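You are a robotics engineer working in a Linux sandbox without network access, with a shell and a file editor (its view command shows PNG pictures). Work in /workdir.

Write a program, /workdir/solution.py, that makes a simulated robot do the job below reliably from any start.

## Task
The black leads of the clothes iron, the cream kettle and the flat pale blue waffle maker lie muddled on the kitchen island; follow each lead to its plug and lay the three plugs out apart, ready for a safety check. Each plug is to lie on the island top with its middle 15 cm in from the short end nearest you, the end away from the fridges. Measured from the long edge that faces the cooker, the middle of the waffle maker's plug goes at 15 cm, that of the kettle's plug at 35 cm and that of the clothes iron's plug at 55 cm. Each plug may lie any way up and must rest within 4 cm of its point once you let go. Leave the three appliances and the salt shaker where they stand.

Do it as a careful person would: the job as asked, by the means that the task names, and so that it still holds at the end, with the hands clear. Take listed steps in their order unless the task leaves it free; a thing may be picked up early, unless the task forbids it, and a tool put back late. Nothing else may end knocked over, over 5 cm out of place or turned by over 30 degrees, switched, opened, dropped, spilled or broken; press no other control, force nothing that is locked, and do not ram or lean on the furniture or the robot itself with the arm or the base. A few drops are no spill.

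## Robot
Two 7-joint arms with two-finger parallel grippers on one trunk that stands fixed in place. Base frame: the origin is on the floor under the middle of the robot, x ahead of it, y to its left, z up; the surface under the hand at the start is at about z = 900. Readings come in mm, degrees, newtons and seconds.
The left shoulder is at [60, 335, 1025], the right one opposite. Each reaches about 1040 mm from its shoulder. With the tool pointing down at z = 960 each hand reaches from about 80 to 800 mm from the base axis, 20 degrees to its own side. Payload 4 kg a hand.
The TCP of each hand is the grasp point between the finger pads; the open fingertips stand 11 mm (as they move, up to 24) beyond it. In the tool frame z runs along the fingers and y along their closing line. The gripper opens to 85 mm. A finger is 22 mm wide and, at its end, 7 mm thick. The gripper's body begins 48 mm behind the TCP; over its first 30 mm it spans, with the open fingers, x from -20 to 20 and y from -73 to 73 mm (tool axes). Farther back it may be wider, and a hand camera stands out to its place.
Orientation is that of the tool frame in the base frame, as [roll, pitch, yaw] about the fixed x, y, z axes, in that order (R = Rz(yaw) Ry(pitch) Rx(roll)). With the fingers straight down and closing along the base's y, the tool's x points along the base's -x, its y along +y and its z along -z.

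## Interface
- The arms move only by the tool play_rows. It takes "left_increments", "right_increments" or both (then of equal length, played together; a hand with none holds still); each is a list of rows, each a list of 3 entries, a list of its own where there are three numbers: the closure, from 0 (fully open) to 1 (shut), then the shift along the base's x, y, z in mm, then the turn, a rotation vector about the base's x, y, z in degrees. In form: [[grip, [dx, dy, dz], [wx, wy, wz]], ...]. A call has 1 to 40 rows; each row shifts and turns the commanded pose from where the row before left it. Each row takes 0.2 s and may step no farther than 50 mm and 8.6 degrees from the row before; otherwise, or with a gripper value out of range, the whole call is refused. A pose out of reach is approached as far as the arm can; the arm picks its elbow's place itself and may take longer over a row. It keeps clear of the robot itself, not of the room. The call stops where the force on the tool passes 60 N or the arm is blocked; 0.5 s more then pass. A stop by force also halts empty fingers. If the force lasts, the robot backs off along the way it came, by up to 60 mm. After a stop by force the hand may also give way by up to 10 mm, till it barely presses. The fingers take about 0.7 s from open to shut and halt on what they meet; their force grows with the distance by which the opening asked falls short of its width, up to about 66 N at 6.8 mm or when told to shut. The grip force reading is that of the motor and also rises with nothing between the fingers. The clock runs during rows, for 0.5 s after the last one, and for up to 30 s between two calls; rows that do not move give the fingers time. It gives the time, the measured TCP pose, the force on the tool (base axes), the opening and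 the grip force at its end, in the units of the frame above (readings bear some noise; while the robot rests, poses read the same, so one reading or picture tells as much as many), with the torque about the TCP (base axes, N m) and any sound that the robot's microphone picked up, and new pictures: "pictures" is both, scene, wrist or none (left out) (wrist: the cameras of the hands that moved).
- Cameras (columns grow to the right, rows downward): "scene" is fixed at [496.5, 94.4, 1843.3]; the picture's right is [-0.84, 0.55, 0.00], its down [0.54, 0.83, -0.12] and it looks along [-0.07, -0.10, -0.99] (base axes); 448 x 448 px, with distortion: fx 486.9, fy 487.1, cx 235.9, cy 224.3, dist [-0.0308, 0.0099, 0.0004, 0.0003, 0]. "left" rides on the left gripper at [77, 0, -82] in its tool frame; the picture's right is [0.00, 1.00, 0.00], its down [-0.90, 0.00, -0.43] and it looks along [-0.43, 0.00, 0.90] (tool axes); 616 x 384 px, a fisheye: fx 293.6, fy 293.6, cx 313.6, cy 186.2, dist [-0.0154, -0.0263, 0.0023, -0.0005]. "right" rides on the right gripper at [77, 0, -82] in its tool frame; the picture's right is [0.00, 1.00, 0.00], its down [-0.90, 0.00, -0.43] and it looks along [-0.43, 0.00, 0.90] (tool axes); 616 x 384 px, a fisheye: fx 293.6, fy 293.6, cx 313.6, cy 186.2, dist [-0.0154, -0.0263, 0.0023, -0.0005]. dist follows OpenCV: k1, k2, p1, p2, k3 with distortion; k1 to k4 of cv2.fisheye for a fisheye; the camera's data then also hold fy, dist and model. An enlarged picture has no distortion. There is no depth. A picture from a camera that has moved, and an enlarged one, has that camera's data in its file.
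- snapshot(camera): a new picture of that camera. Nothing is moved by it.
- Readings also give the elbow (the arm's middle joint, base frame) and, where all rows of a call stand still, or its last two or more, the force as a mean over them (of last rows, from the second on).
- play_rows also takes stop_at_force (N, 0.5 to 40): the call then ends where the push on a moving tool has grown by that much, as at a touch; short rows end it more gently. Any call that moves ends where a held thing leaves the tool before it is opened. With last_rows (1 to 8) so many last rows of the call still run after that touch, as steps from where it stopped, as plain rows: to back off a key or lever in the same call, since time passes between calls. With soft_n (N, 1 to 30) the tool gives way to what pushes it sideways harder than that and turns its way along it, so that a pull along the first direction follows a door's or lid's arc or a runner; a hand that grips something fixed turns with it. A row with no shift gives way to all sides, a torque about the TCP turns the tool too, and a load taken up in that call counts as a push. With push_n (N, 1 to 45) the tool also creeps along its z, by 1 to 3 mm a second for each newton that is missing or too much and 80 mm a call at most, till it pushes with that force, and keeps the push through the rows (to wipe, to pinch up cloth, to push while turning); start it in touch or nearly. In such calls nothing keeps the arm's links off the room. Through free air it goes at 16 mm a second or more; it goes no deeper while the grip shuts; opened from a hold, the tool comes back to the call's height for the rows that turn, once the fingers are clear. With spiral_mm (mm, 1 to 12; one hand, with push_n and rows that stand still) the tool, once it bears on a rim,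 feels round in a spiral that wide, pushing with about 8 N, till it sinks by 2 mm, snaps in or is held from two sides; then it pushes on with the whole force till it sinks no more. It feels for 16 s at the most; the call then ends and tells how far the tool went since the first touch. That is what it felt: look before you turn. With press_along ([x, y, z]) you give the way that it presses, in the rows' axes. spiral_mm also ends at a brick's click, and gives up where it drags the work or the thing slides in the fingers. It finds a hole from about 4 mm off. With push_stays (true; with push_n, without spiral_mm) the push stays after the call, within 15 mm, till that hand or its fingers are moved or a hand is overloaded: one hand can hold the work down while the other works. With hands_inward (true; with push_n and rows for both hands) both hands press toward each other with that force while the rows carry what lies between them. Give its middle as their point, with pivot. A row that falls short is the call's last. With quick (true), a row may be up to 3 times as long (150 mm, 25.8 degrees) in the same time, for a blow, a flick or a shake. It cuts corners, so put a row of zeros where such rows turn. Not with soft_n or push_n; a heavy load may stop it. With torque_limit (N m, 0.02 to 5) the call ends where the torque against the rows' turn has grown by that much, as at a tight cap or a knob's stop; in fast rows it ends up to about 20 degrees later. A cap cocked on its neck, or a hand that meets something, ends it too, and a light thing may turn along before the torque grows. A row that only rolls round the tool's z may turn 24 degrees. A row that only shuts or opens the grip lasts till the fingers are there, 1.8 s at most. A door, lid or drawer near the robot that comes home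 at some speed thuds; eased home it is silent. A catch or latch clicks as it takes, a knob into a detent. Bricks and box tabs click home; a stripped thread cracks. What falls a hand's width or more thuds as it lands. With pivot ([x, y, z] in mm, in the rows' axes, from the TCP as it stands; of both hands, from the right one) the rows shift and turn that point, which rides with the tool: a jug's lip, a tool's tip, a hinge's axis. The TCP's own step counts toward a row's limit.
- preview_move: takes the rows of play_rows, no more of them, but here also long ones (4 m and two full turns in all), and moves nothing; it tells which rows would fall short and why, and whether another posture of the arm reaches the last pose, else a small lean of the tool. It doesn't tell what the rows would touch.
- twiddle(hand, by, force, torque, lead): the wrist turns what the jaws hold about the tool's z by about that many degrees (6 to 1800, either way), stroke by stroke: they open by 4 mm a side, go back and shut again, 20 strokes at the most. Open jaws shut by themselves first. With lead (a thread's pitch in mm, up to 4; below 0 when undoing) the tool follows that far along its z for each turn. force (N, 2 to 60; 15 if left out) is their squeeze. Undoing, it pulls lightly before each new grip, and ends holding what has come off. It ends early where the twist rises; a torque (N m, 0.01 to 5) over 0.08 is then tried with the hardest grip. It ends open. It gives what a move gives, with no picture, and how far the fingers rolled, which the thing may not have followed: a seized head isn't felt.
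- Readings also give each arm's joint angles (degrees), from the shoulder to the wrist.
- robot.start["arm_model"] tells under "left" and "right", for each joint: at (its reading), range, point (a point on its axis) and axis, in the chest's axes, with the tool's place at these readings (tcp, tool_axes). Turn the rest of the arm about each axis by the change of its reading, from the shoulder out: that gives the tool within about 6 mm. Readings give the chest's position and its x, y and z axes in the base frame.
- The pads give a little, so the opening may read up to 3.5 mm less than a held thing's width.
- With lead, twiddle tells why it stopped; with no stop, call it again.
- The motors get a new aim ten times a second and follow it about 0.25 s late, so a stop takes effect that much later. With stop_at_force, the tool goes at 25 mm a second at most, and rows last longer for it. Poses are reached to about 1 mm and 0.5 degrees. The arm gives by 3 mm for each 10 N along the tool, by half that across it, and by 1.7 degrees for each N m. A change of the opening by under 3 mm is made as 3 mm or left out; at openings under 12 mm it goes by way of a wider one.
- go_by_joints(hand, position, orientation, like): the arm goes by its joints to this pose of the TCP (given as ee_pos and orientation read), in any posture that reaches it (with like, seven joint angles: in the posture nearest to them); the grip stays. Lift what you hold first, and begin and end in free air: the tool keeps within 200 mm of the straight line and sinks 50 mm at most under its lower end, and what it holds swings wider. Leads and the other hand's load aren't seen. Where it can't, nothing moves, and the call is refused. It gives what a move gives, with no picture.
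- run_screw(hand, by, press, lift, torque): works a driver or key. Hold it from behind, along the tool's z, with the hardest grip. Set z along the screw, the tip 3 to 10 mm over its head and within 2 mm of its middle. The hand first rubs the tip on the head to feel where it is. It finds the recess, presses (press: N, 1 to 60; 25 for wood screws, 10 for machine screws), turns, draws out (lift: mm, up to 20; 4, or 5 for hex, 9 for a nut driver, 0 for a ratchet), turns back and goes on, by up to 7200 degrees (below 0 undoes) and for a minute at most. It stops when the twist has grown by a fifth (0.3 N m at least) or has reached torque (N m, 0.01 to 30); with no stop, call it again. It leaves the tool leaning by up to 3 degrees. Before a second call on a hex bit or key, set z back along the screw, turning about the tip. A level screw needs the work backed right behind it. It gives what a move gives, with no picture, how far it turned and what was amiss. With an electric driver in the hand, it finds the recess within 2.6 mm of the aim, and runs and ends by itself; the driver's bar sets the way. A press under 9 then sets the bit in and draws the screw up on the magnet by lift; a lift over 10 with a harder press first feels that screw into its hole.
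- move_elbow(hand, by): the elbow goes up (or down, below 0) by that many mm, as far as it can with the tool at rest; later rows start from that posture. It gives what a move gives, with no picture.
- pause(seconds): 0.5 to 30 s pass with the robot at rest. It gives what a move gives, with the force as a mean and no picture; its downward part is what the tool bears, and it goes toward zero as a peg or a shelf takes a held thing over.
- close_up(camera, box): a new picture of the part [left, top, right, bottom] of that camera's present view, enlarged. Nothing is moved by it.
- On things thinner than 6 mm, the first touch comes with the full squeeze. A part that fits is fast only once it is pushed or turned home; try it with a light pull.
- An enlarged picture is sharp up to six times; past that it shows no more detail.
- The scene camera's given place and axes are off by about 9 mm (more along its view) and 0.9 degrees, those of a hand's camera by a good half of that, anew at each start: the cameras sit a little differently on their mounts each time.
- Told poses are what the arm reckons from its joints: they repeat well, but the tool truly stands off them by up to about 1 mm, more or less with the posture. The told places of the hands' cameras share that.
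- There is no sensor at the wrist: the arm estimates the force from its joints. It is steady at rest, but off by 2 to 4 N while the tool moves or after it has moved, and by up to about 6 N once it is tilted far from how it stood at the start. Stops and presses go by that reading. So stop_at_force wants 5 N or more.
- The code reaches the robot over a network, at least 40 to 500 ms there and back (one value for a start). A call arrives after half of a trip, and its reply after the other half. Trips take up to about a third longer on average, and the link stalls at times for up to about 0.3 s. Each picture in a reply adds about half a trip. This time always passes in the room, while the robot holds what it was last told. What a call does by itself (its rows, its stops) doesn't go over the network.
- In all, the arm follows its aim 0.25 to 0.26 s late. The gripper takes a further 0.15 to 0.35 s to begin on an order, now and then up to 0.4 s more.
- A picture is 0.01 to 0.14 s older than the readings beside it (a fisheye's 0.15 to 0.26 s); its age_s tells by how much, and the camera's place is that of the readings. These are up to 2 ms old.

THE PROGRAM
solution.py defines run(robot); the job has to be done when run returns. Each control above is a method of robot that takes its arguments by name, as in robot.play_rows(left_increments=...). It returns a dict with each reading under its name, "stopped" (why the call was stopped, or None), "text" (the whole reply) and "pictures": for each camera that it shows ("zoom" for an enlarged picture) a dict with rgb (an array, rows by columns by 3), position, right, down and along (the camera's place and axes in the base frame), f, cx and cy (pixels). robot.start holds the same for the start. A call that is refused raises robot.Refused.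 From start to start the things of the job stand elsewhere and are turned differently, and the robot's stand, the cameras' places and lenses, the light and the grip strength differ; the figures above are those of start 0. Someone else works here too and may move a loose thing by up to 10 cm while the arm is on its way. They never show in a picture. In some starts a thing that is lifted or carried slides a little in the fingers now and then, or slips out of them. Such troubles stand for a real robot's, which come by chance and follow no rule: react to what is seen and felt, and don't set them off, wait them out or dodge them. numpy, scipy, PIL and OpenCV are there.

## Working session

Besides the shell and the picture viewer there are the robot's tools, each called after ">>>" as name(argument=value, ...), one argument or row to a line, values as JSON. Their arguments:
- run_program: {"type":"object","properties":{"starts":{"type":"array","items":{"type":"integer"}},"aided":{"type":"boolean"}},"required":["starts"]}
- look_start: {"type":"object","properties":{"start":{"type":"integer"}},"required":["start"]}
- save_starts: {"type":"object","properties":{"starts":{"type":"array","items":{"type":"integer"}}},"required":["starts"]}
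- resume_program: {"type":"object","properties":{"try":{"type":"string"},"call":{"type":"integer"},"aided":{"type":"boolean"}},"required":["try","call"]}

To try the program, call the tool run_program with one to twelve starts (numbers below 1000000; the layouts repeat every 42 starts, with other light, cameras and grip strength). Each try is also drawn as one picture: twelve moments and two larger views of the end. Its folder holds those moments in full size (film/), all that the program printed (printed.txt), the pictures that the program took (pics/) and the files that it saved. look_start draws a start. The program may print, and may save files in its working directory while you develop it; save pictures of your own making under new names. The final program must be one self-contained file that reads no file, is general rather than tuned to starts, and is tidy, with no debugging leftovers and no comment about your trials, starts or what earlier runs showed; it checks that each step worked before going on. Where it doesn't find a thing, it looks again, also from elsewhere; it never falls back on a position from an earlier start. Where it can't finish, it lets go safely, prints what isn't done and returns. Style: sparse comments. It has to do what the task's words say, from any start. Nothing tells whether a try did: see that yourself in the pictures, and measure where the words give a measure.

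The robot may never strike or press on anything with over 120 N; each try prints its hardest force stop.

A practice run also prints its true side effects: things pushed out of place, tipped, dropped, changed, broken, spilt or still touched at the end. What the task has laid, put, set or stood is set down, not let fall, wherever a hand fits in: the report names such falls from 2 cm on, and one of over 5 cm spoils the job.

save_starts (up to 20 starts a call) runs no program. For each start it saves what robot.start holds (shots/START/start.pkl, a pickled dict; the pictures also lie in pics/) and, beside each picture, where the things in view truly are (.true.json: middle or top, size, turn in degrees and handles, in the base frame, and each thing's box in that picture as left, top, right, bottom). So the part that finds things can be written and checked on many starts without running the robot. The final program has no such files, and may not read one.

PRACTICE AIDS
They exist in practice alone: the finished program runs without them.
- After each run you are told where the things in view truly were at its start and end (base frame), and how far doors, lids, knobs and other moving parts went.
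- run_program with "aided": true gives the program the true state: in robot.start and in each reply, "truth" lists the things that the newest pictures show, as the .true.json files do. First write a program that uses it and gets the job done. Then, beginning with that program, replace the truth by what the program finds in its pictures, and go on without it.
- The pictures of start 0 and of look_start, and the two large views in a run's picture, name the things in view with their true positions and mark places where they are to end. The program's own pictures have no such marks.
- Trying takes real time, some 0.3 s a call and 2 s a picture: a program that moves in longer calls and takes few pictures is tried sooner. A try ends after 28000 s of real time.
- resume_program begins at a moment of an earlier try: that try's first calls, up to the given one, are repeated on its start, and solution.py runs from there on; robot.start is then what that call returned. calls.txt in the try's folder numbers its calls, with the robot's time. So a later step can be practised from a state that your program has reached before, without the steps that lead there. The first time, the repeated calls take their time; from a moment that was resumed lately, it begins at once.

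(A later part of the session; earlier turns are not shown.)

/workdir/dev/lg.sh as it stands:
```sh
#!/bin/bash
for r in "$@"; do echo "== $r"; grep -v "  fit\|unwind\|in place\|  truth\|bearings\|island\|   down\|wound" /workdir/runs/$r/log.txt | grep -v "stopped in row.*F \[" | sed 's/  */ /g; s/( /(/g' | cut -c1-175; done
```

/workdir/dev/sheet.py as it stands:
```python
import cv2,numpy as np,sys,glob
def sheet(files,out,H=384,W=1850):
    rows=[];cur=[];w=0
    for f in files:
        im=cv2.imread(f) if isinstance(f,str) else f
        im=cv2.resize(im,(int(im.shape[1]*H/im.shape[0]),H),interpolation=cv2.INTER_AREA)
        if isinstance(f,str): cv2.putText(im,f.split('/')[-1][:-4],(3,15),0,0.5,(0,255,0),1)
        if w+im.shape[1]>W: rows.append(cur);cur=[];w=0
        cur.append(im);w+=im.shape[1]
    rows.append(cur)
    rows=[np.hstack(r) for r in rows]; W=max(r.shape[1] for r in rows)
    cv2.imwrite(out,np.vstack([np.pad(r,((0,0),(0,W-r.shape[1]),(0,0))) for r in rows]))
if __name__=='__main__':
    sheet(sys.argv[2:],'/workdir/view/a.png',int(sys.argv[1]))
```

```bash
cd /workdir/dev; ./lg.sh 016_start28 | grep -v "   peak\|   over\|   set\|   grip\|watch\|forces" | cut -c1-200
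```

```text
== 016_start28
SURVEY 0 margin 59 | [249. 219.] m2 L450 e0 y0 t1/0 | [267. 369.] m3 L325 e0 y0 t2/0 | [198. 469.] m2 L700 e0 y0 t4/4 strays 442
MOVE W home score 91 effort [ 0. 22. 3.] way [249. 220. 156. 160.]
 cost 86 right [ 597. -153. 939. -139. 1. 1.] width 36 swing [ -70.4 -92.2 -103.3 0. -26.3 0.7 -38.7 10.9] reb [-11. -4. -0.]
 grip 36.0 w(250, 219, 22) y -93 t 1 k(265, 370, 21) y 83 t 1 i(196, 469, 21) y 156 t 4 [123. 118. 93.] t84 
 peak w(64, 56, 49) y 170 t 8 k(265, 367, 21) y 84 t 3 i(196, 469, 21) y 156 t 4 [127. 117. 93.] t104 
 over w(156, 159, 47) y-120 t 14 k(265, 367, 21) y 84 t 3 i(196, 469, 21) y 156 t 4 [ 12. 117. 93.] t115 
 set z944 w(156, 160, 21) y-120 t 14 k(265, 367, 21) y 84 t 3 i(196, 469, 21) y 156 t 4 [ 12. 117. 93.] t117 
 free w(156, 159, 21) y-121 t 16 k(265, 367, 21) y 84 t 3 i(196, 469, 21) y 156 t 4 [ 12. 117. 93.] t122 
SURVEY 1 margin 173 | [157. 160.] m2 L450 e1 y2 t14/16 | [266. 366.] m2 L330 e0 y-179 t176/3 | [198. 469.] m1 L700 e0 y0 t5/4 strays 373
MOVE W ASIDE score 118 effort [ 5. 21. 7.] way [158. 162. 68. 272.]
 cost 107 left [ 491. -130. 944. 196. -0. -0.] width 36 swing [ -60.8 -23.8 -1.6 0.2 -136.1 0.4 -5.4 -9.6] reb [17. 11. 2.]
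 grip 36.0 w(156, 159, 21) y-118 t 16 k(265, 367, 21) y 84 t 3 i(196, 469, 21) y 156 t 4 [ 12. 117. 93.] t194 
 peak w(45, 269, 47) y 45 t 21 k(265, 367, 21) y 84 t 3 i(196, 469, 21) y 156 t 4 [159. 117. 93.] t210 
 over w(61, 273, 48) y 106 t 21 k(265, 367, 21) y 84 t 3 i(196, 469, 21) y 156 t 4 [152. 117. 93.] t214 
 set z948 w(61, 271, 20) y 106 t 21 k(265, 367, 21) y 84 t 3 i(196, 469, 21) y 156 t 4 [151. 117. 93.] t216 
 free w(62, 266, 20) y 143 t 44 k(265, 367, 21) y 84 t 3 i(196, 469, 21) y 156 t 4 [146. 117. 93.] t222 
SURVEY 2 margin 161 | [ 63. 268.] m27 L450 e0 y3 t41/44 | [266. 366.] m1 L325 e0 y-179 t176/3 | [197. 468.] m1 L1320 e0 y0 t7/4 strays 393
MOVE W home score 88 effort [10. 19. 8.] way [ 65. 262. 156. 160.]
 cost 107 right [ 492. 6. 935. -259. 4. -20.] width 36 swing [ 62.3 20.8 -9.5 0. 171.8 0.2 48.8 78.1] reb [-1. 0. 0.]
 grip 36.0 w(61, 266, 20) y 146 t 39 k(265, 367, 21) y 84 t 3 i(196, 469, 21) y 156 t 4 [146. 117. 93.] t300 
 peak w(177, 153, 54) y 19 t 39 k(275, 382, 21) y 75 t 4 i(197, 467, 21) y 160 t 3 [ 28. 129. 95.] t321 
 over w(158, 162, 53) y -43 t 39 k(275, 382, 21) y 75 t 4 i(197, 467, 21) y 160 t 3 [ 15. 129. 95.] t327 
 set z935 w(159, 161, 20) y -43 t 40 k(275, 382, 21) y 75 t 4 i(197, 468, 21) y 160 t 3 [ 15. 129. 94.] t329 
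 free w(163, 154, 19) y -60 t 31 k(275, 382, 21) y 75 t 4 i(197, 468, 21) y 160 t 3 [ 14. 129. 94.] t335 
SURVEY 3 margin 164 | [162. 153.] m5 L445 e1 y-2 t32/31 | [276. 381.] m5 L325 e0 y0 t3/4 | [199. 468.] m1 L700 e0 y0 t3/3 strays 359
MOVE W ASIDE score 113 effort [ 1. 20. 7.] way [160. 158. 68. 272.]
 cost 88 right [ 490. -134. 935. -107. 1. 3.] width 36 swing [ -43.7 -6.2 -0. 0.4 -130.6 0.2 33.9 -104.7] reb [ 3. -1. 1.]
 grip 36.0 w(162, 153, 19) y -62 t 32 k(275, 382, 21) y 75 t 4 i(197, 467, 21) y 160 t 3 [ 13. 129. 95.] t404 
 peak w(61, 270, 51) y 124 t 35 k(275, 382, 21) y 75 t 4 i(197, 467, 21) y 160 t 3 [149. 129. 95.] t424 
 over w(65, 271, 53) y 167 t 35 k(275, 382, 21) y 75 t 4 i(197, 467, 21) y 160 t 3 [148. 129. 95.] t426 
 set z936 w(65, 271, 19) y 167 t 35 k(275, 382, 21) y 75 t 4 i(197, 467, 21) y 160 t 3 [148. 129. 95.] t428 
 free w(63, 271, 19) y 179 t 28 k(275, 382, 21) y 75 t 4 i(197, 467, 21) y 160 t 3 [149. 129. 95.] t434 
SURVEY 4 margin 180 | [ 65. 272.] m8 L450 e1 y0 t32/28 | [277. 381.] m4 L315 e1 y0 t3/4 | [200. 468.] m2 L695 e0 y0 t4/3 strays 373
MOVE W home score 77 effort [ 0. 22. 3.] way [ 70. 272. 150. 162.]
 cost 86 right [ 505. 10. 937. -225. 1. -1.] width 36 swing [ 44.4 27.4 7.3 0. 112. 0.2 -0.8 11.6] reb [ 1. 1. -1.]
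 grip 36.0 w(63, 271, 19) y-180 t 29 k(275, 382, 21) y 75 t 4 i(197, 467, 21) y 160 t 3 [149. 129. 95.] t508 
 peak w(179, 169, 51) y -25 t 31 k(275, 382, 21) y 75 t 4 i(197, 467, 21) y 160 t 3 [ 35. 129. 95.] t522 
 over w(150, 161, 50) y -69 t 30 k(275, 382, 21) y 75 t 4 i(197, 467, 21) y 160 t 3 [ 12. 129. 95.] t526 
 set z942 w(151, 160, 24) y -69 t 30 k(275, 382, 21) y 75 t 4 i(197, 467, 21) y 160 t 3 [ 11. 129. 95.] t528 
 free w(146, 153, 21) y -91 t 35 k(275, 382, 21) y 75 t 4 i(197, 467, 21) y 160 t 3 [ 5. 129. 95.] t533 
SURVEY 5 margin 164 | [145. 154.] m6 L445 e0 y-1 t36/35 | [276. 381.] m5 L330 e0 y0 t1/4 | [200. 468.] m2 L695 e0 y0 t3/3 strays 374
MOVE W ASIDE score 119 effort [ 4. 26. 7.] way [144. 159. 68. 272.]
 cost 95 left [ 479. -121. 937. 223. -3. -3.] width 36 swing [ -43.7 -4.5 52.6 0. -101.5 0.1 12.1 6.5] reb [19. 5. -2.]
 grip 36.0 w(145, 152, 20) y -93 t 31 k(275, 382, 21) y 75 t 4 i(197, 467, 21) y 160 t 3 [ 5. 129. 95.] t605 
 peak w(64, 322, 51) y 123 t 30 k(275, 382, 21) y 76 t 4 i(197, 467, 21) y 160 t 3 [193. 129. 95.] t621 
 over w(67, 273, 51) y 167 t 31 k(275, 382, 21) y 76 t 4 i(197, 467, 21) y 160 t 3 [149. 129. 95.] t625 
 set z937 w(67, 273, 20) y 167 t 31 k(275, 382, 21) y 76 t 4 i(197, 467, 21) y 160 t 3 [149. 129. 95.] t628 
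 free w(71, 273, 19) y-169 t 28 k(275, 382, 21) y 76 t 4 i(197, 467, 21) y 160 t 3 [146. 129. 95.] t633 
SURVEY 6 margin 169 | [ 72. 275.] m7 L445 e1 y0 t31/28 | [277. 380.] m5 L325 e1 y0 t3/4 | [200. 468.] m2 L695 e0 y0 t4/3 strays 396
MOVE W home score 78 effort [ 0. 19. 7.] way [ 77. 275. 150. 162.]
 cost 87 left [513. 8. 936. 145. 2. -1.] width 36 swing [46.6 3.2 0.3 0.3 79.5 0.1 46.6 6.3] reb [6. 1. 3.]
 grip 36.0 w(71, 274, 20) y-170 t 29 k(275, 382, 21) y 76 t 4 i(197, 467, 21) y 160 t 3 [147. 129. 95.] t712 
 peak w(155, 159, 51) y -44 t 34 k(276, 380, 21) y 78 t 6 i(197, 467, 21) y 160 t 3 [ 11. 130. 95.] t728 
 over w(151, 160, 52) y -90 t 34 k(276, 380, 21) y 78 t 6 i(197, 467, 21) y 160 t 3 [ 10. 130. 95.] t730 
 set z940 w(152, 160, 23) y -90 t 34 k(276, 380, 21) y 78 t 6 i(197, 467, 21) y 160 t 3 [ 11. 130. 95.] t732 
 free w(156, 167, 19) y -97 t 30 k(276, 380, 21) y 78 t 6 i(197, 467, 21) y 160 t 3 [ 19. 130. 95.] t738 
SURVEY 7 margin 164 | [156. 169.] m5 L445 e0 y0 t28/30 | [278. 379.] m8 L325 e0 y0 t3/6 | [200. 468.] m2 L695 e0 y0 t4/3 strays 383
MOVE W ASIDE score 114 effort [ 0. 27. 7.] way [157. 173. 68. 272.]
 cost 99 left [ 499. -122. 936. 218. 2. 2.] width 36 swing [-83. -2.5 -12.1 0.4 -67.5 0.3 -3. -63.3] reb [-21. 14. -2.]
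 grip 36.0 w(158, 167, 19) y -97 t 30 k(276, 380, 21) y 78 t 6 i(197, 467, 21) y 160 t 3 [ 20. 130. 95.] t802 
 peak w(64, 259, 51) y 113 t 32 k(276, 380, 21) y 78 t 6 i(197, 467, 21) y 160 t 3 [139. 130. 95.] t817 
 over w(66, 265, 52) y-165 t 32 k(276, 380, 21) y 78 t 6 i(197, 467, 21) y 160 t 3 [143. 130. 95.] t821 
 set z936 w(67, 264, 19) y-165 t 32 k(276, 380, 21) y 78 t 6 i(197, 467, 21) y 160 t 3 [142. 130. 95.] t824 
 free w(75, 260, 20) y-178 t 37 k(276, 380, 21) y 78 t 6 i(197, 467, 21) y 160 t 3 [133. 130. 95.] t829 
SURVEY 8 margin 177 | [ 77. 263.] m20 L450 e1 y-4 t44/37 | [278. 379.] m5 L325 e1 y0 t3/6 | [200. 468.] m2 L695 e0 y0 t4/3 strays 370
MOVE W home score 83 effort [ 7. 19. 3.] way [ 83. 260. 150. 162.]
 cost 100 right [ 504. -9. 936. -227. 13. -15.] width 36 swing [ 44.1 46.8 -25.6 0. 117.8 0.4 25.2 -8.8] reb [-12. 3. 1.]
 grip 36.0 w(76, 262, 20) y 178 t 39 k(276, 380, 21) y 78 t 6 i(197, 467, 21) y 160 t 3 [135. 130. 95.] t903 
 peak w(199, 133, 48) y -21 t 35 k(276, 380, 21) y 78 t 6 i(197, 467, 21) y 160 t 3 [ 52. 130. 95.] t918 
 over w(151, 159, 49) y -64 t 35 k(276, 380, 21) y 78 t 6 i(197, 467, 21) y 160 t 3 [ 9. 130. 95.] t923 
 set z941 w(151, 159, 21) y -64 t 35 k(276, 380, 21) y 78 t 6 i(197, 467, 21) y 160 t 3 [ 9. 130. 95.] t925 
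 free w(144, 166, 19) y -98 t 31 k(276, 380, 21) y 78 t 6 i(197, 467, 21) y 160 t 3 [ 17. 130. 95.] t930 
SURVEY 9 margin 90 | [142. 167.] m10 L450 e1 y-4 t35/31 | [278. 378.] m8 L330 e1 y0 t4/6 | [200. 468.] m2 L695 e0 y0 t5/3 strays 380
MOVE W ASIDE score 114 effort [ 1. 23. 7.] way [144. 172. 68. 272.]
 cost 97 right [ 491. -113. 935. -147. 3. 14.] width 36 swing [-50.5 6.3 2.5 0.1 -92.8 0.2 -45.4 -38.3] reb [-2. 5. 1.]
 grip 36.0 w(142, 167, 20) y-103 t 33 k(276, 380, 21) y 78 t 6 i(197, 467, 21) y 160 t 4 [ 19. 130. 95.] t992 
 peak w(74, 273, 52) y 115 t 35 k(276, 380, 21) y 78 t 6 i(197, 467, 21) y 160 t 4 [145. 130. 95.] t1008 
 over w(67, 272, 53) y 165 t 35 k(276, 380, 21) y 78 t 6 i(197, 467, 21) y 160 t 4 [148. 130. 95.] t1012 
 set z936 w(67, 272, 20) y 165 t 35 k(276, 380, 21) y 78 t 6 i(197, 467, 21) y 160 t 4 [148. 130. 95.] t1014 
 free w(67, 271, 20) y 174 t 37 k(276, 380, 21) y 78 t 6 i(197, 467, 21) y 160 t 4 [146. 130. 95.] t1020 
SURVEY 10 margin 172 | [ 69. 272.] m11 L445 e0 y-1 t40/37 | [278. 378.] m5 L325 e2 y0 t5/6 | [200. 468.] m2 L695 e0 y0 t4/4 strays 366
MOVE W home score 83 effort [ 3. 29. 7.] way [ 74. 269. 156. 160.]
 cost 96 right [ 504. 4. 936. -232. 11. -14.] width 36 swing [ 61.7 15.4 -0.2 0.1 104.5 0.7 10.8 -27.5] reb [11. 1. 2.]
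 grip 36.5 w(68, 271, 20) y 174 t 37 k(276, 380, 21) y 78 t 6 i(197, 467, 21) y 160 t 4 [147. 130. 95.] t1092 
 peak w(174, 158, 53) y -21 t 37 k(276, 380, 21) y 78 t 6 i(197, 467, 21) y 160 t 4 [ 26. 130. 95.] t1106 
 over w(159, 158, 52) y -82 t 37 k(276, 380, 21) y 78 t 6 i(197, 467, 21) y 160 t 4 [ 13. 130. 95.] t1111 
 set z936 w(159, 160, 20) y -82 t 37 k(276, 380, 21) y 78 t 6 i(197, 467, 21) y 160 t 4 [ 14. 130. 95.] t1113 
 free w(159, 158, 21) y -82 t 34 k(276, 380, 21) y 78 t 6 i(197, 467, 21) y 160 t 4 [ 13. 130. 95.] t1119 
SURVEY 11 margin 172 | [158. 159.] m6 L445 e0 y-3 t35/34 | [278. 379.] m8 L320 e0 y0 t3/6 | [200. 468.] m1 L695 e0 y0 t4/4 strays 388
MOVE W ASIDE score 116 effort [ 3. 26. 3.] way [161. 164. 68. 272.]
 cost 103 right [ 496. -132. 936. -130. 12. 15.] width 36 swing [-71.7 -21.2 17.8 0.4 -89.2 0.9 -8.5 63.4] reb [-14. 13. -6.]
 grip 36.5 w(160, 158, 21) y -84 t 35 k(276, 380, 21) y 78 t 6 i(197, 467, 21) y 160 t 4 [ 14. 130. 95.] t1187 
 peak w(43, 290, 54) y 115 t 52 k(277, 375, 21) y 79 t 7 i(197, 467, 21) y 160 t 3 [176. 130. 95.] t1205 
 over w(57, 278, 54) y-173 t 38 k(277, 375, 21) y 79 t 7 i(197, 467, 21) y 160 t 3 [158. 130. 95.] t1209 
 set z936 w(57, 278, 20) y-173 t 38 k(277, 375, 21) y 79 t 7 i(197, 467, 21) y 160 t 3 [158. 130. 95.] t1211 
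 free w(60, 272, 21) y-176 t 44 k(277, 375, 21) y 79 t 7 i(197, 467, 21) y 160 t 3 [152. 130. 95.] t1217 
SURVEY 12 margin 173 | [ 61. 273.] m12 L445 e0 y-1 t46/44 | [279. 373.] m5 L325 e1 y0 t6/7 | [199. 468.] m2 L695 e0 y0 t5/3 strays 368
MOVE W home score 88 effort [10. 22. 7.] way [ 67. 270. 150. 162.]
 cost 102 right [ 500. 9. 935. -222. 15. -13.] width 36 swing [ 52.4 16.1 -0.3 0.3 83.5 0.8 -8.5 -56.2] reb [ 9. -2. 2.]
 grip 36.0 w(60, 272, 20) y-177 t 40 k(277, 375, 21) y 79 t 7 i(197, 467, 21) y 160 t 3 [152. 130. 95.] t1287 
 peak w(166, 161, 52) y -42 t 39 k(277, 375, 21) y 79 t 7 i(197, 467, 21) y 160 t 3 [ 20. 130. 95.] t1307 
 over w(156, 162, 53) y -94 t 40 k(277, 375, 21) y 79 t 7 i(197, 467, 21) y 160 t 3 [ 14. 130. 95.] t1312 
 set z937 w(156, 162, 20) y -94 t 40 k(277, 375, 21) y 79 t 7 i(197, 467, 21) y 160 t 3 [ 14. 130. 95.] t1314 
 free w(155, 162, 20) y -93 t 36 k(277, 375, 21) y 79 t 7 i(197, 467, 21) y 160 t 3 [ 13. 130. 95.] t1320 
SURVEY 13 margin 160 | [154. 163.] m6 L445 e0 y-2 t35/36 | [279. 373.] m6 L325 e1 y0 t5/7 | [199. 468.] m2 L1320 e0 y0 t5/3 strays 391
MOVE W ASIDE score 117 effort [ 3. 26. 7.] way [157. 167. 68. 272.]
 cost 107 right [ 496. -128. 935. -140. 13. 11.] width 36 swing [-43. -6.6 66.3 0.1 -56. 0.7 -27.9 101.9] reb [ 15. 21. -18.]
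 grip 36.5 w(156, 162, 20) y -93 t 37 k(277, 375, 21) y 79 t 7 i(197, 467, 21) y 160 t 3 [ 14. 130. 95.] t1394 
 peak w(62, 341, 38) y 165 t 46 k(277, 375, 21) y 79 t 7 i(197, 467, 21) y 160 t 3 [211. 130. 95.] t1411 
 over w(65, 283, 38) y-152 t 46 k(277, 375, 21) y 79 t 7 i(197, 467, 21) y 160 t 3 [159. 130. 95.] t1415 
 set z952 w(64, 284, 22) y-151 t 46 k(277, 375, 21) y 79 t 7 i(197, 467, 21) y 160 t 3 [160. 130. 95.] t1417 
 free w(67, 288, 19) y-148 t 31 k(277, 375, 21) y 79 t 7 i(197, 467, 21) y 160 t 3 [162. 130. 95.] t1423 
SURVEY 14 margin 171 | [ 68. 290.] m8 L445 e0 y0 t33/31 | [279. 373.] m6 L325 e1 y0 t3/7 | [199. 468.] m2 L695 e0 y0 t4/3 strays 408
FINAL w(67, 288, 19) y-148 t 31 k(277, 375, 21) y 79 t 7 i(197, 467, 21) y 160 t 3 [162. 130. 95.] t1454 
```

```bash
cd /workdir/dev; export OMP_NUM_THREADS=1 OPENBLAS_NUM_THREADS=1; python sv.py 016_start28 0 1 2 3 4 5 6 7 8 9 10 14
```

```text
(no output)
```

View /workdir/view/a.png

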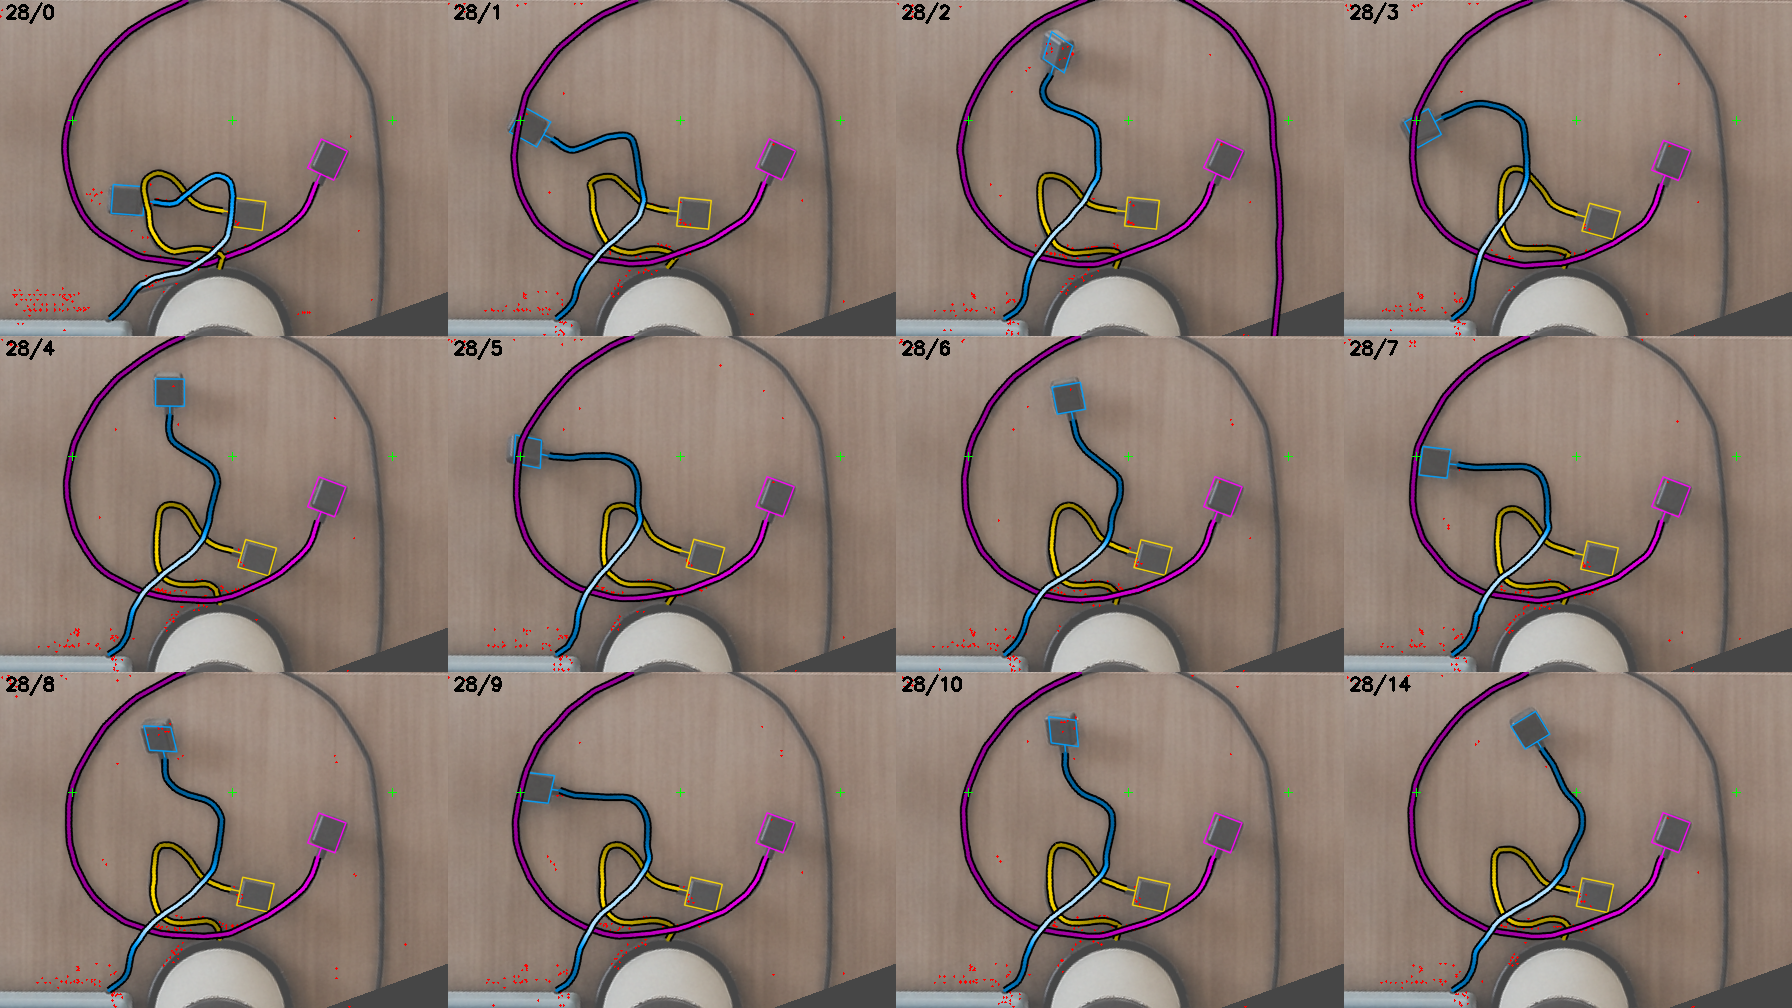

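```bash
cd /workdir/dev; export OMP_NUM_THREADS=1 OPENBLAS_NUM_THREADS=1; python sv.py 016_start31 0 1 2 3 4 5 6 7 8 9 10 11; ./lg.sh 016_start31 | grep -v "   set\|   grip\|   over" | cut -c1-170 | head -75
```

```text
== 016_start31
SURVEY 0 margin 79 | [208. 322.] m9 L455 e1 y-178 t177/0 | [275. 362.] m14 L325 e0 y1 t2/0 | [237. 463.] m2 L220 e0 y-1 t6/4 strays 514
MOVE I home score 92 effort [ 4. 62. 2.] way [236. 464. 150. 550.]
 cost 2 left [688. 33. 940. 292. -10. -3.] width 36 swing [0. 0. 0. 0.3 0. 0.3 0. 0. ] reb False
 grip 36.0 w(205, 322, 21) y -82 t 0 k(273, 362, 21) y-154 t 0 i(235, 464, 22) y -23 t 4 [181. 124. 121.] t76 
 peak w(205, 322, 21) y -82 t 0 k(273, 362, 21) y-154 t 0 i(148, 551, 51) y -23 t 1 [181. 124. 2.] t87 
 over w(205, 322, 21) y -82 t 0 k(273, 362, 21) y-154 t 0 i(149, 551, 52) y -23 t 1 [181. 124. 2.] t88 
 forces [0, 1, 2, 1, 2, 3, 2] tug 0.0 None
 watch [(30, 0.1), (30, 0.1)]
 set z940 w(205, 322, 21) y -82 t 0 k(273, 362, 21) y-154 t 0 i(149, 552, 22) y -23 t 1 [181. 124. 3.] t90 
 free w(205, 322, 21) y -82 t 0 k(273, 362, 21) y-154 t 0 i(145, 552, 21) y -21 t 10 [181. 124. 5.] t96 
SURVEY 1 margin 101 | [208. 322.] m13 L450 e1 y-179 t178/0 | [275. 362.] m13 L330 e0 y2 t0/0 | [146. 552.] m2 L125 e0 y0 t11/10 strays 528
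MOVE K home score 103 effort [ 4. 45. 2.] way [275. 362. 200. 407. 150. 350.]
 cost 239 right [ 648. -66. 944. -200. -21. -14.] width 36 swing [ 59.8 -49.4 -69.1 0.3 90. 0.3 0. 0. ] reb [-19. 1. 32.]
 grip 39.2 w(205, 323, 21) y -81 t 2 k(273, 363, 22) y-157 t 5 i(145, 552, 21) y -21 t 10 [182. 124. 5.] t166 
 peak w(200, 331, 19) y -79 t 29 k(248, 375, 47) y-140 t 12 i(145, 552, 21) y -21 t 10 [188. 101. 5.] t171 
 over w(200, 331, 19) y -79 t 29 k(248, 375, 47) y-140 t 12 i(145, 552, 21) y -21 t 10 [188. 101. 5.] t171 
 forces [0, 7, 8, 10] tug 22.6 tugging
 watch [(25, 0.2), (30, 0.1)]
 set z950 w(200, 331, 19) y -79 t 28 k(273, 362, 23) y-157 t 12 i(145, 552, 21) y -21 t 10 [188. 124. 5.] t174 
 free w(200, 331, 19) y -78 t 29 k(278, 360, 21) y-158 t 13 i(145, 552, 21) y -21 t 10 [188. 129. 5.] t180 
 FAILED carry
SURVEY 2 margin 181 | [202. 330.] m5 L450 e0 y0 t29/29 | [281. 358.] m9 L325 e1 y3 t11/13 | [146. 552.] m2 L125 e1 y0 t11/10 strays 534
MOVE W home score 49 effort [ 4. 53. 2.] way [201. 335. 150. 150.]
 cost 95 left [572. -35. 936. 57. -0. -1.] width 36 swing [-39.3 4.1 -46.8 0.4 -18.4 0.2 -26.5 -20.6] reb [24. -4. 15.]
 grip 36.0 w(199, 330, 19) y -78 t 29 k(278, 360, 21) y-158 t 13 i(145, 552, 21) y -21 t 10 [187. 129. 5.] t253 
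 peak w(151, 104, 53) y-136 t 29 k(278, 360, 21) y-158 t 13 i(145, 552, 21) y -21 t 10 [ 45. 129. 5.] t272 
 over w(149, 131, 52) y -97 t 29 k(278, 360, 21) y-158 t 13 i(145, 552, 21) y -21 t 10 [ 19. 129. 5.] t275 
 forces [0, 2, 1, 2, 2, 3, 1, 2, 2, 2, 3] tug 2.1 None
 watch [(30, 0.1), (30, 0.2)]
 set z935 w(149, 131, 19) y -97 t 29 k(278, 360, 21) y-158 t 13 i(145, 552, 21) y -21 t 10 [ 19. 129. 5.] t278 
 free w(151, 143, 19) y -50 t 28 k(278, 360, 21) y-158 t 13 i(145, 552, 21) y -21 t 10 [ 7. 129. 5.] t283 
SURVEY 3 margin 186 | [154. 141.] m5 L455 e0 y0 t30/28 | [281. 359.] m8 L330 e1 y3 t11/13 | [146. 552.] m3 L125 e1 y0 t10/10 strays 560
MOVE K home score 62 effort [ 0. 48. 2.] way [282. 359. 150. 350.]
 cost 216 right [ 642. -74. 936. -199. -13. -38.] width 36 swing [ 49.2 -30.9 6.3 0.3 91.1 0.2 41.7 51.7] reb [-22. 64. 53.]
 grip 36.4 w(151, 143, 19) y -50 t 28 k(279, 360, 21) y-156 t 12 i(145, 552, 21) y -21 t 10 [ 7. 130. 5.] t366 
 SLIDE 3.1783974
 peak w(151, 143, 19) y -50 t 28 k(202, 383, 52) y -83 t 43 i(145, 552, 21) y -21 t 10 [ 7. 63. 5.] t379 {'kettle lid': 4, 'kettle': 3, 'kettle base': 4}
 over w(151, 143, 19) y -50 t 28 k(202, 383, 52) y -83 t 43 i(145, 552, 21) y -21 t 10 [ 7. 63. 5.] t379 {'kettle lid': 4, 'kettle': 3, 'kettle base': 4}
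 forces [0, 2, 3, 6, 6, 8, 8, 9, 9] tug 32.8 sliding
 watch [(17, 3.2), (29, 0.2)]
 set z936 w(151, 143, 19) y -50 t 28 k(238, 401, 21) y-121 t 32 i(145, 552, 21) y -21 t 10 [ 7. 102. 5.] t384 {'kettle lid': 4, 'kettle': 3, 'kettle base': 4}
 free w(151, 143, 19) y -50 t 28 k(243, 391, 20) y-143 t 22 i(145, 552, 21) y -21 t 10 [ 7. 102. 5.] t390 {'kettle lid': 4, 'kettle': 3, 'kettle base': 4}
 FAILED carry
SURVEY 4 margin 182 | [154. 141.] m6 L450 e0 y-1 t30/28 | [244. 390.] m5 L320 e0 y-1 t25/22 | [146. 551.] m2 L125 e0 y1 t9/10 strays 731
MOVE K home score 61 effort [ 0. 47. 2.] way [247. 393. 150. 350.]
 cost 204 left [643. -27. 937. -9. -4. -20.] width 36 swing [ 82.8 4.1 -94.4 0.3 195.3 0.2 5.4 -46. ] reb [-1. 18. 58.]
 grip 36.8 w(151, 143, 19) y -50 t 28 k(243, 390, 20) y-147 t 25 i(145, 552, 21) y -21 t 10 [ 7. 102. 5.] t466 {'kettle lid': 4, 'kettle': 3, 'kettle base': 4, 'kettle sw
 stopped stopped in row 1 (left hand): the held thing left the tool [[0.9, 1.8, -0.7]]
 peak w(151, 143, 19) y -50 t 28 k(243, 372, 23) y-129 t 15 i(145, 552, 21) y -21 t 10 [ 7. 96. 5.] t473 {'kettle lid': 4, 'kettle': 3, 'kettle base': 4, 'kettle switch':
 over w(151, 143, 19) y -50 t 28 k(243, 372, 23) y-129 t 15 i(145, 552, 21) y -21 t 10 [ 7. 96. 5.] t473 {'kettle lid': 4, 'kettle': 3, 'kettle base': 4, 'kettle switch':
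 forces [0, 4, 3, 5, 5, 4, 3] tug 22.1 stopped in row 1 (le
 watch [(25, 0.3), (30, 0.1)]
 free w(151, 143, 19) y -50 t 28 k(176, 417, 50) y -92 t 52 i(145, 552, 21) y -20 t 9 [ 7. 72. 5.] t479 {'kettle lid': 96, 'kettle': 91, 'kettle base': 97, 'kettle switch
 FAILED carry
SURVEY 5 margin 0 | [154. 141.] m5 L10 e0 y-1 t29/28 | [142. 427.] m7 L330 e0 y0 t37/34 | [146. 551.] m2 L125 e0 y0 t10/9 strays 721
SURVEY 6 margin 1 | [146. 552.] m2 L10 e410 y30 t9/28 WRONG | [143. 427.] m11 L330 e1 y0 t37/34 | [155. 142.] m4 L345 e408 y-29 t28/9 WRONG strays 518
MOVE W ASIDE score 93 effort [ 2. 23. 0.] way [145. 553. 62. 446. 73. 120.]
 cost 3 left [687. 160. 940. 116. -9. -4.] width 36 swing [ 0. -0. -0. 0.3 0. 0.3 0. 0. ] reb False
 grip 36.0 w(151, 143, 19) y -50 t 28 k(140, 428, 23) y-178 t 34 i(145, 553, 21) y -19 t 9 [ 7. 79. 6.] t590 {'kettle lid': 107, 'kettle': 121, 'kettle base': 108, 'kettl
 stopped stopped in row 1 (left hand): the held thing left the tool [[0.9, 1.6, 0.3]]
 peak w(151, 143, 19) y -50 t 28 k(140, 428, 23) y-178 t 34 i(121, 535, 21) y -15 t 12 [ 7. 79. 32.] t597 {'kettle lid': 107, 'kettle': 121, 'kettle base': 108, 'kettle s
 over w(151, 143, 19) y -50 t 28 k(140, 428, 23) y-178 t 34 i(121, 535, 21) y -15 t 12 [ 7. 79. 32.] t597 {'kettle lid': 107, 'kettle': 121, 'kettle base': 108, 'kettle s
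 forces [0, 1, 1, 2, 1, 2, 2] tug inf stopped in row 1 (le
 watch [(29, 0.1), (30, 0.1)]
 free w(151, 143, 19) y -50 t 28 k(140, 428, 23) y-178 t 34 i(121, 535, 21) y -15 t 12 [ 7. 79. 32.] t603 {'kettle lid': 107, 'kettle': 121, 'kettle base': 108, 'kettle s
 FAILED carry
SURVEY 7 margin 64 | [122. 533.] m1 L10 e393 y34 t12/28 WRONG | [142. 427.] m16 L330 e0 y3 t38/34 | [155. 142.] m5 L345 e393 y-34 t30/12 WRONG strays 503
MOVE W ASIDE score 90 effort [ 1. 19. 0.] way [120. 535. 61. 442. 73. 120.]
 cost 2 left [658. 163. 940. 119. -2. 3.] width 36 swing [ 0. -0. -0. 0.3 0. 0.3 0. 0. ] reb False
 grip 36.4 w(151, 143, 19) y -50 t 28 k(140, 428, 23) y-178 t 34 i(121, 534, 21) y -16 t 12 [ 7. 79. 33.] t661 {'kettle lid': 107, 'kettle': 121, 'kettle base': 108, 'ket
 peak w(151, 143, 19) y -50 t 28 k(140, 428, 23) y-178 t 34 i(69, 121, 51) y -15 t 12 [ 7. 79. 436.] t715 {'kettle lid': 107, 'kettle': 121, 'kettle base': 108, 'kettle s
 over w(151, 143, 19) y -50 t 28 k(140, 428, 23) y-178 t 34 i(69, 121, 51) y -15 t 12 [ 7. 79. 436.] t716 {'kettle lid': 107, 'kettle': 121, 'kettle base': 108, 'kettle s
 forces [0, 3, 3, 3, 2, 3, 3, 4, 3, 2, 3, 2, 2, 2, 3, 2, 3, 3, 3, 3, 3, 3, 1, 2, 3, 3, 2, 3, 2, 3, 2, 3, 2, 3, 2, 2, 3, 3, 3, 3, 3, 2, 2, 2, 2, 2, 2, 2, 2] tug inf None
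 watch [(26, 0.2), (30, 0.2)]
```

View /workdir/view/a.png

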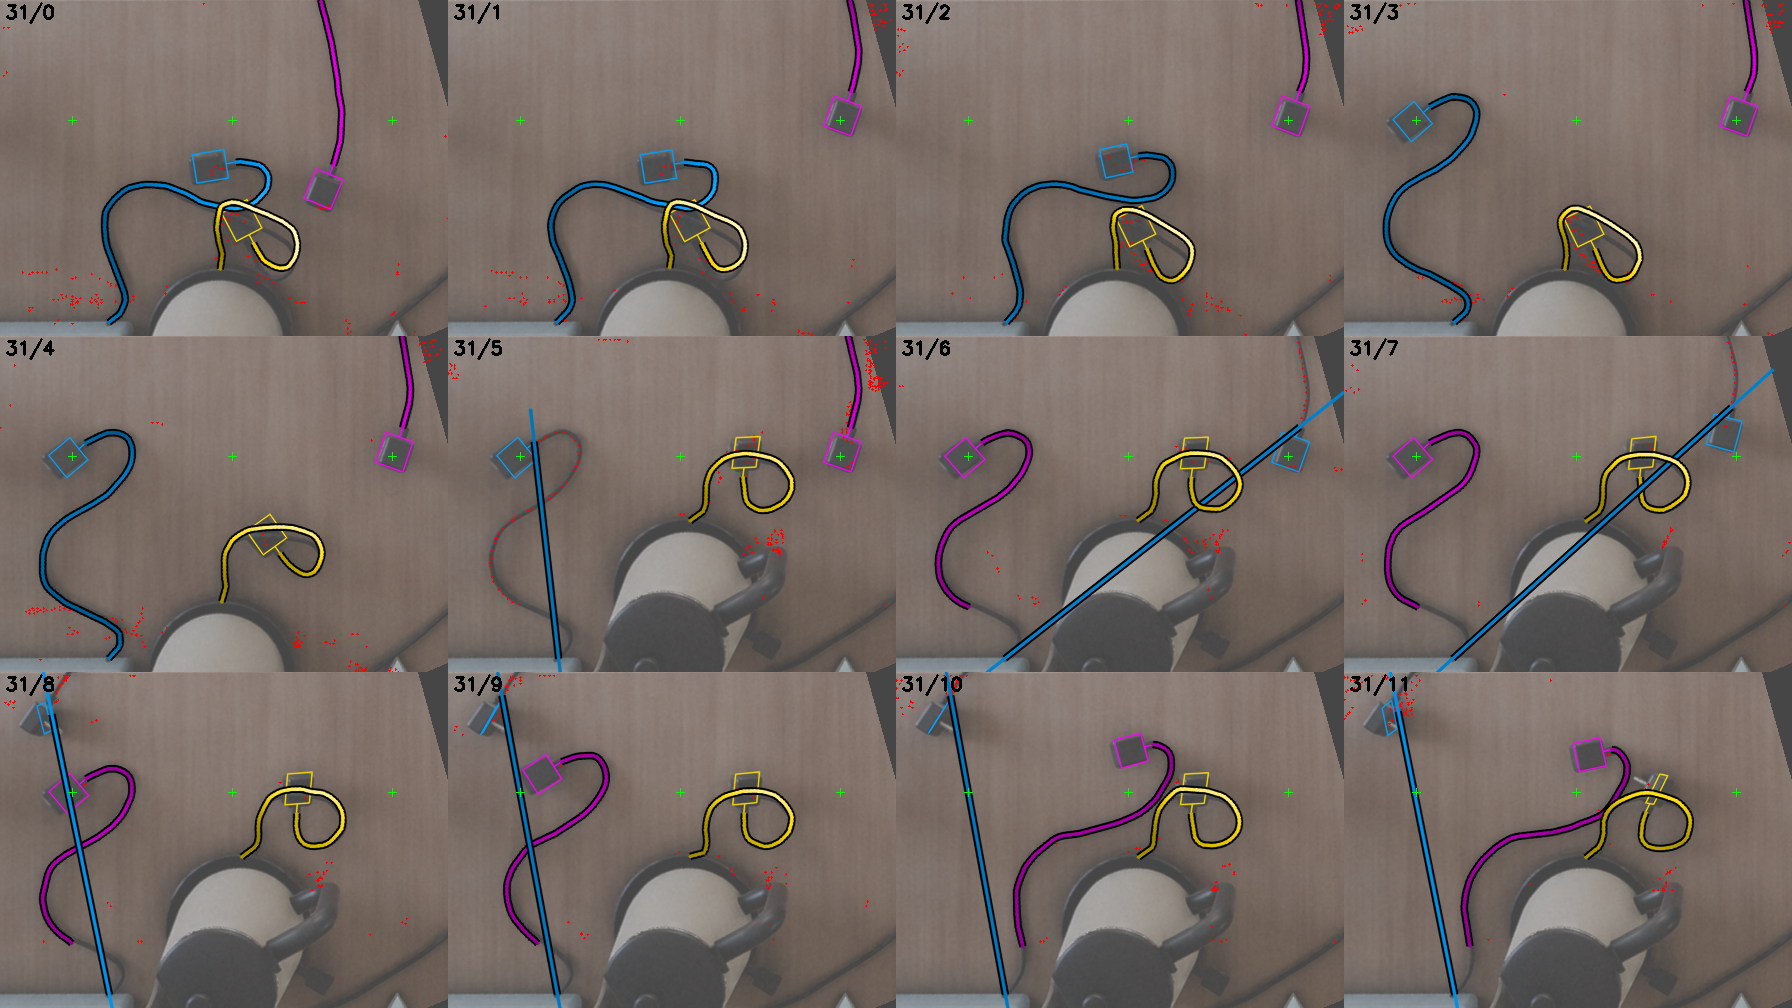

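```bash
cd /workdir/runs/016_start31; ls pics | grep png | sed -n 30,110p | tr '\n' ' '; cat /workdir/dev/sheet.py; cat /workdir/dev/t33.py
```

```text
045_left.png 045_right.png 047_right.png 048_right.png 049_right.png 052_zoom.png 053_zoom.png 054_scene.png 055_right.png 061_scene.png 062_scene.png 063_scene.png 070_right.png 072_right.png 073_right.png 074_right.png 075_left.png 075_right.png 077_left.png 078_left.png 079_left.png 082_zoom.png 083_zoom.png 084_scene.png 085_left.png 091_scene.png 092_scene.png 093_scene.png 094_scene.png 095_scene.png 096_scene.png 097_scene.png 098_scene.png 099_scene.png 100_scene.png 106_left.png 108_left.png 109_left.png 110_left.png 111_left.png 111_right.png 112_right.png 113_right.png 115_right.png 118_zoom.png 119_zoom.png 120_scene.png 121_right.png 126_scene.png 127_scene.png 128_scene.png 129_scene.png 130_scene.png 131_scene.png 132_scene.png 133_scene.png 140_right.png 141_right.png 142_right.png 144_right.png 145_left.png 145_right.png 146_left.png 147_left.png 148_left.png 150_zoom.png 151_zoom.png 152_scene.png 154_left.png 159_scene.png 160_scene.png 161_scene.png 162_scene.png 163_scene.png 164_scene.png 170_left.png 171_left.png 172_left.png 173_left.png 174_left.png 174_right.png import cv2,numpy as np,sys,glob
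def sheet(files,out,H=384,W=1850):
    rows=[];cur=[];w=0
    for f in files:
        im=cv2.imread(f) if isinstance(f,str) else f
        im=cv2.resize(im,(int(im.shape[1]*H/im.shape[0]),H),interpolation=cv2.INTER_AREA)
        if isinstance(f,str): cv2.putText(im,f.split('/')[-1][:-4],(3,15),0,0.5,(0,255,0),1)
        if w+im.shape[1]>W: rows.append(cur);cur=[];w=0
        cur.append(im);w+=im.shape[1]
    rows.append(cur)
    rows=[np.hstack(r) for r in rows]; W=max(r.shape[1] for r in rows)
    cv2.imwrite(out,np.vstack([np.pad(r,((0,0),(0,W-r.shape[1]),(0,0))) for r in rows]))
if __name__=='__main__':
    sheet(sys.argv[2:],'/workdir/view/a.png',int(sys.argv[1]))
from sv import *
out=[]
for spec in sys.argv[1:]:
    run,i,c,R,which=spec.split(':'); d,isl,plugs=load(run,int(i)); vs=views(d); c=isl.to_base(np.array(eval(c),float)); R=float(R)
    for j in which:
        v=vs[int(j)]; x,y,s=v.pixel(c); r=R/s; Z=300/(2*r)
        im=cv2.warpAffine(v.rgb[...,::-1].copy(),np.array([[Z,0,150-Z*x],[0,Z,150-Z*y]]),(300,300),flags=cv2.INTER_CUBIC)
        out.append((255*(im/255)**.7).astype('u1'))
sheet(out,'/workdir/view/a.png',300,1800)
```

```bash
cd /workdir/runs/016_start31/pics; python /workdir/dev/sheet.py 300 106_left.png 108_left.png 109_left.png 110_left.png 111_right.png 112_right.png 113_right.png 121_right.png 126_scene.png 129_scene.png 133_scene.png 154_left.png 159_scene.png 164_scene.png
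```

```text
(no output)
```

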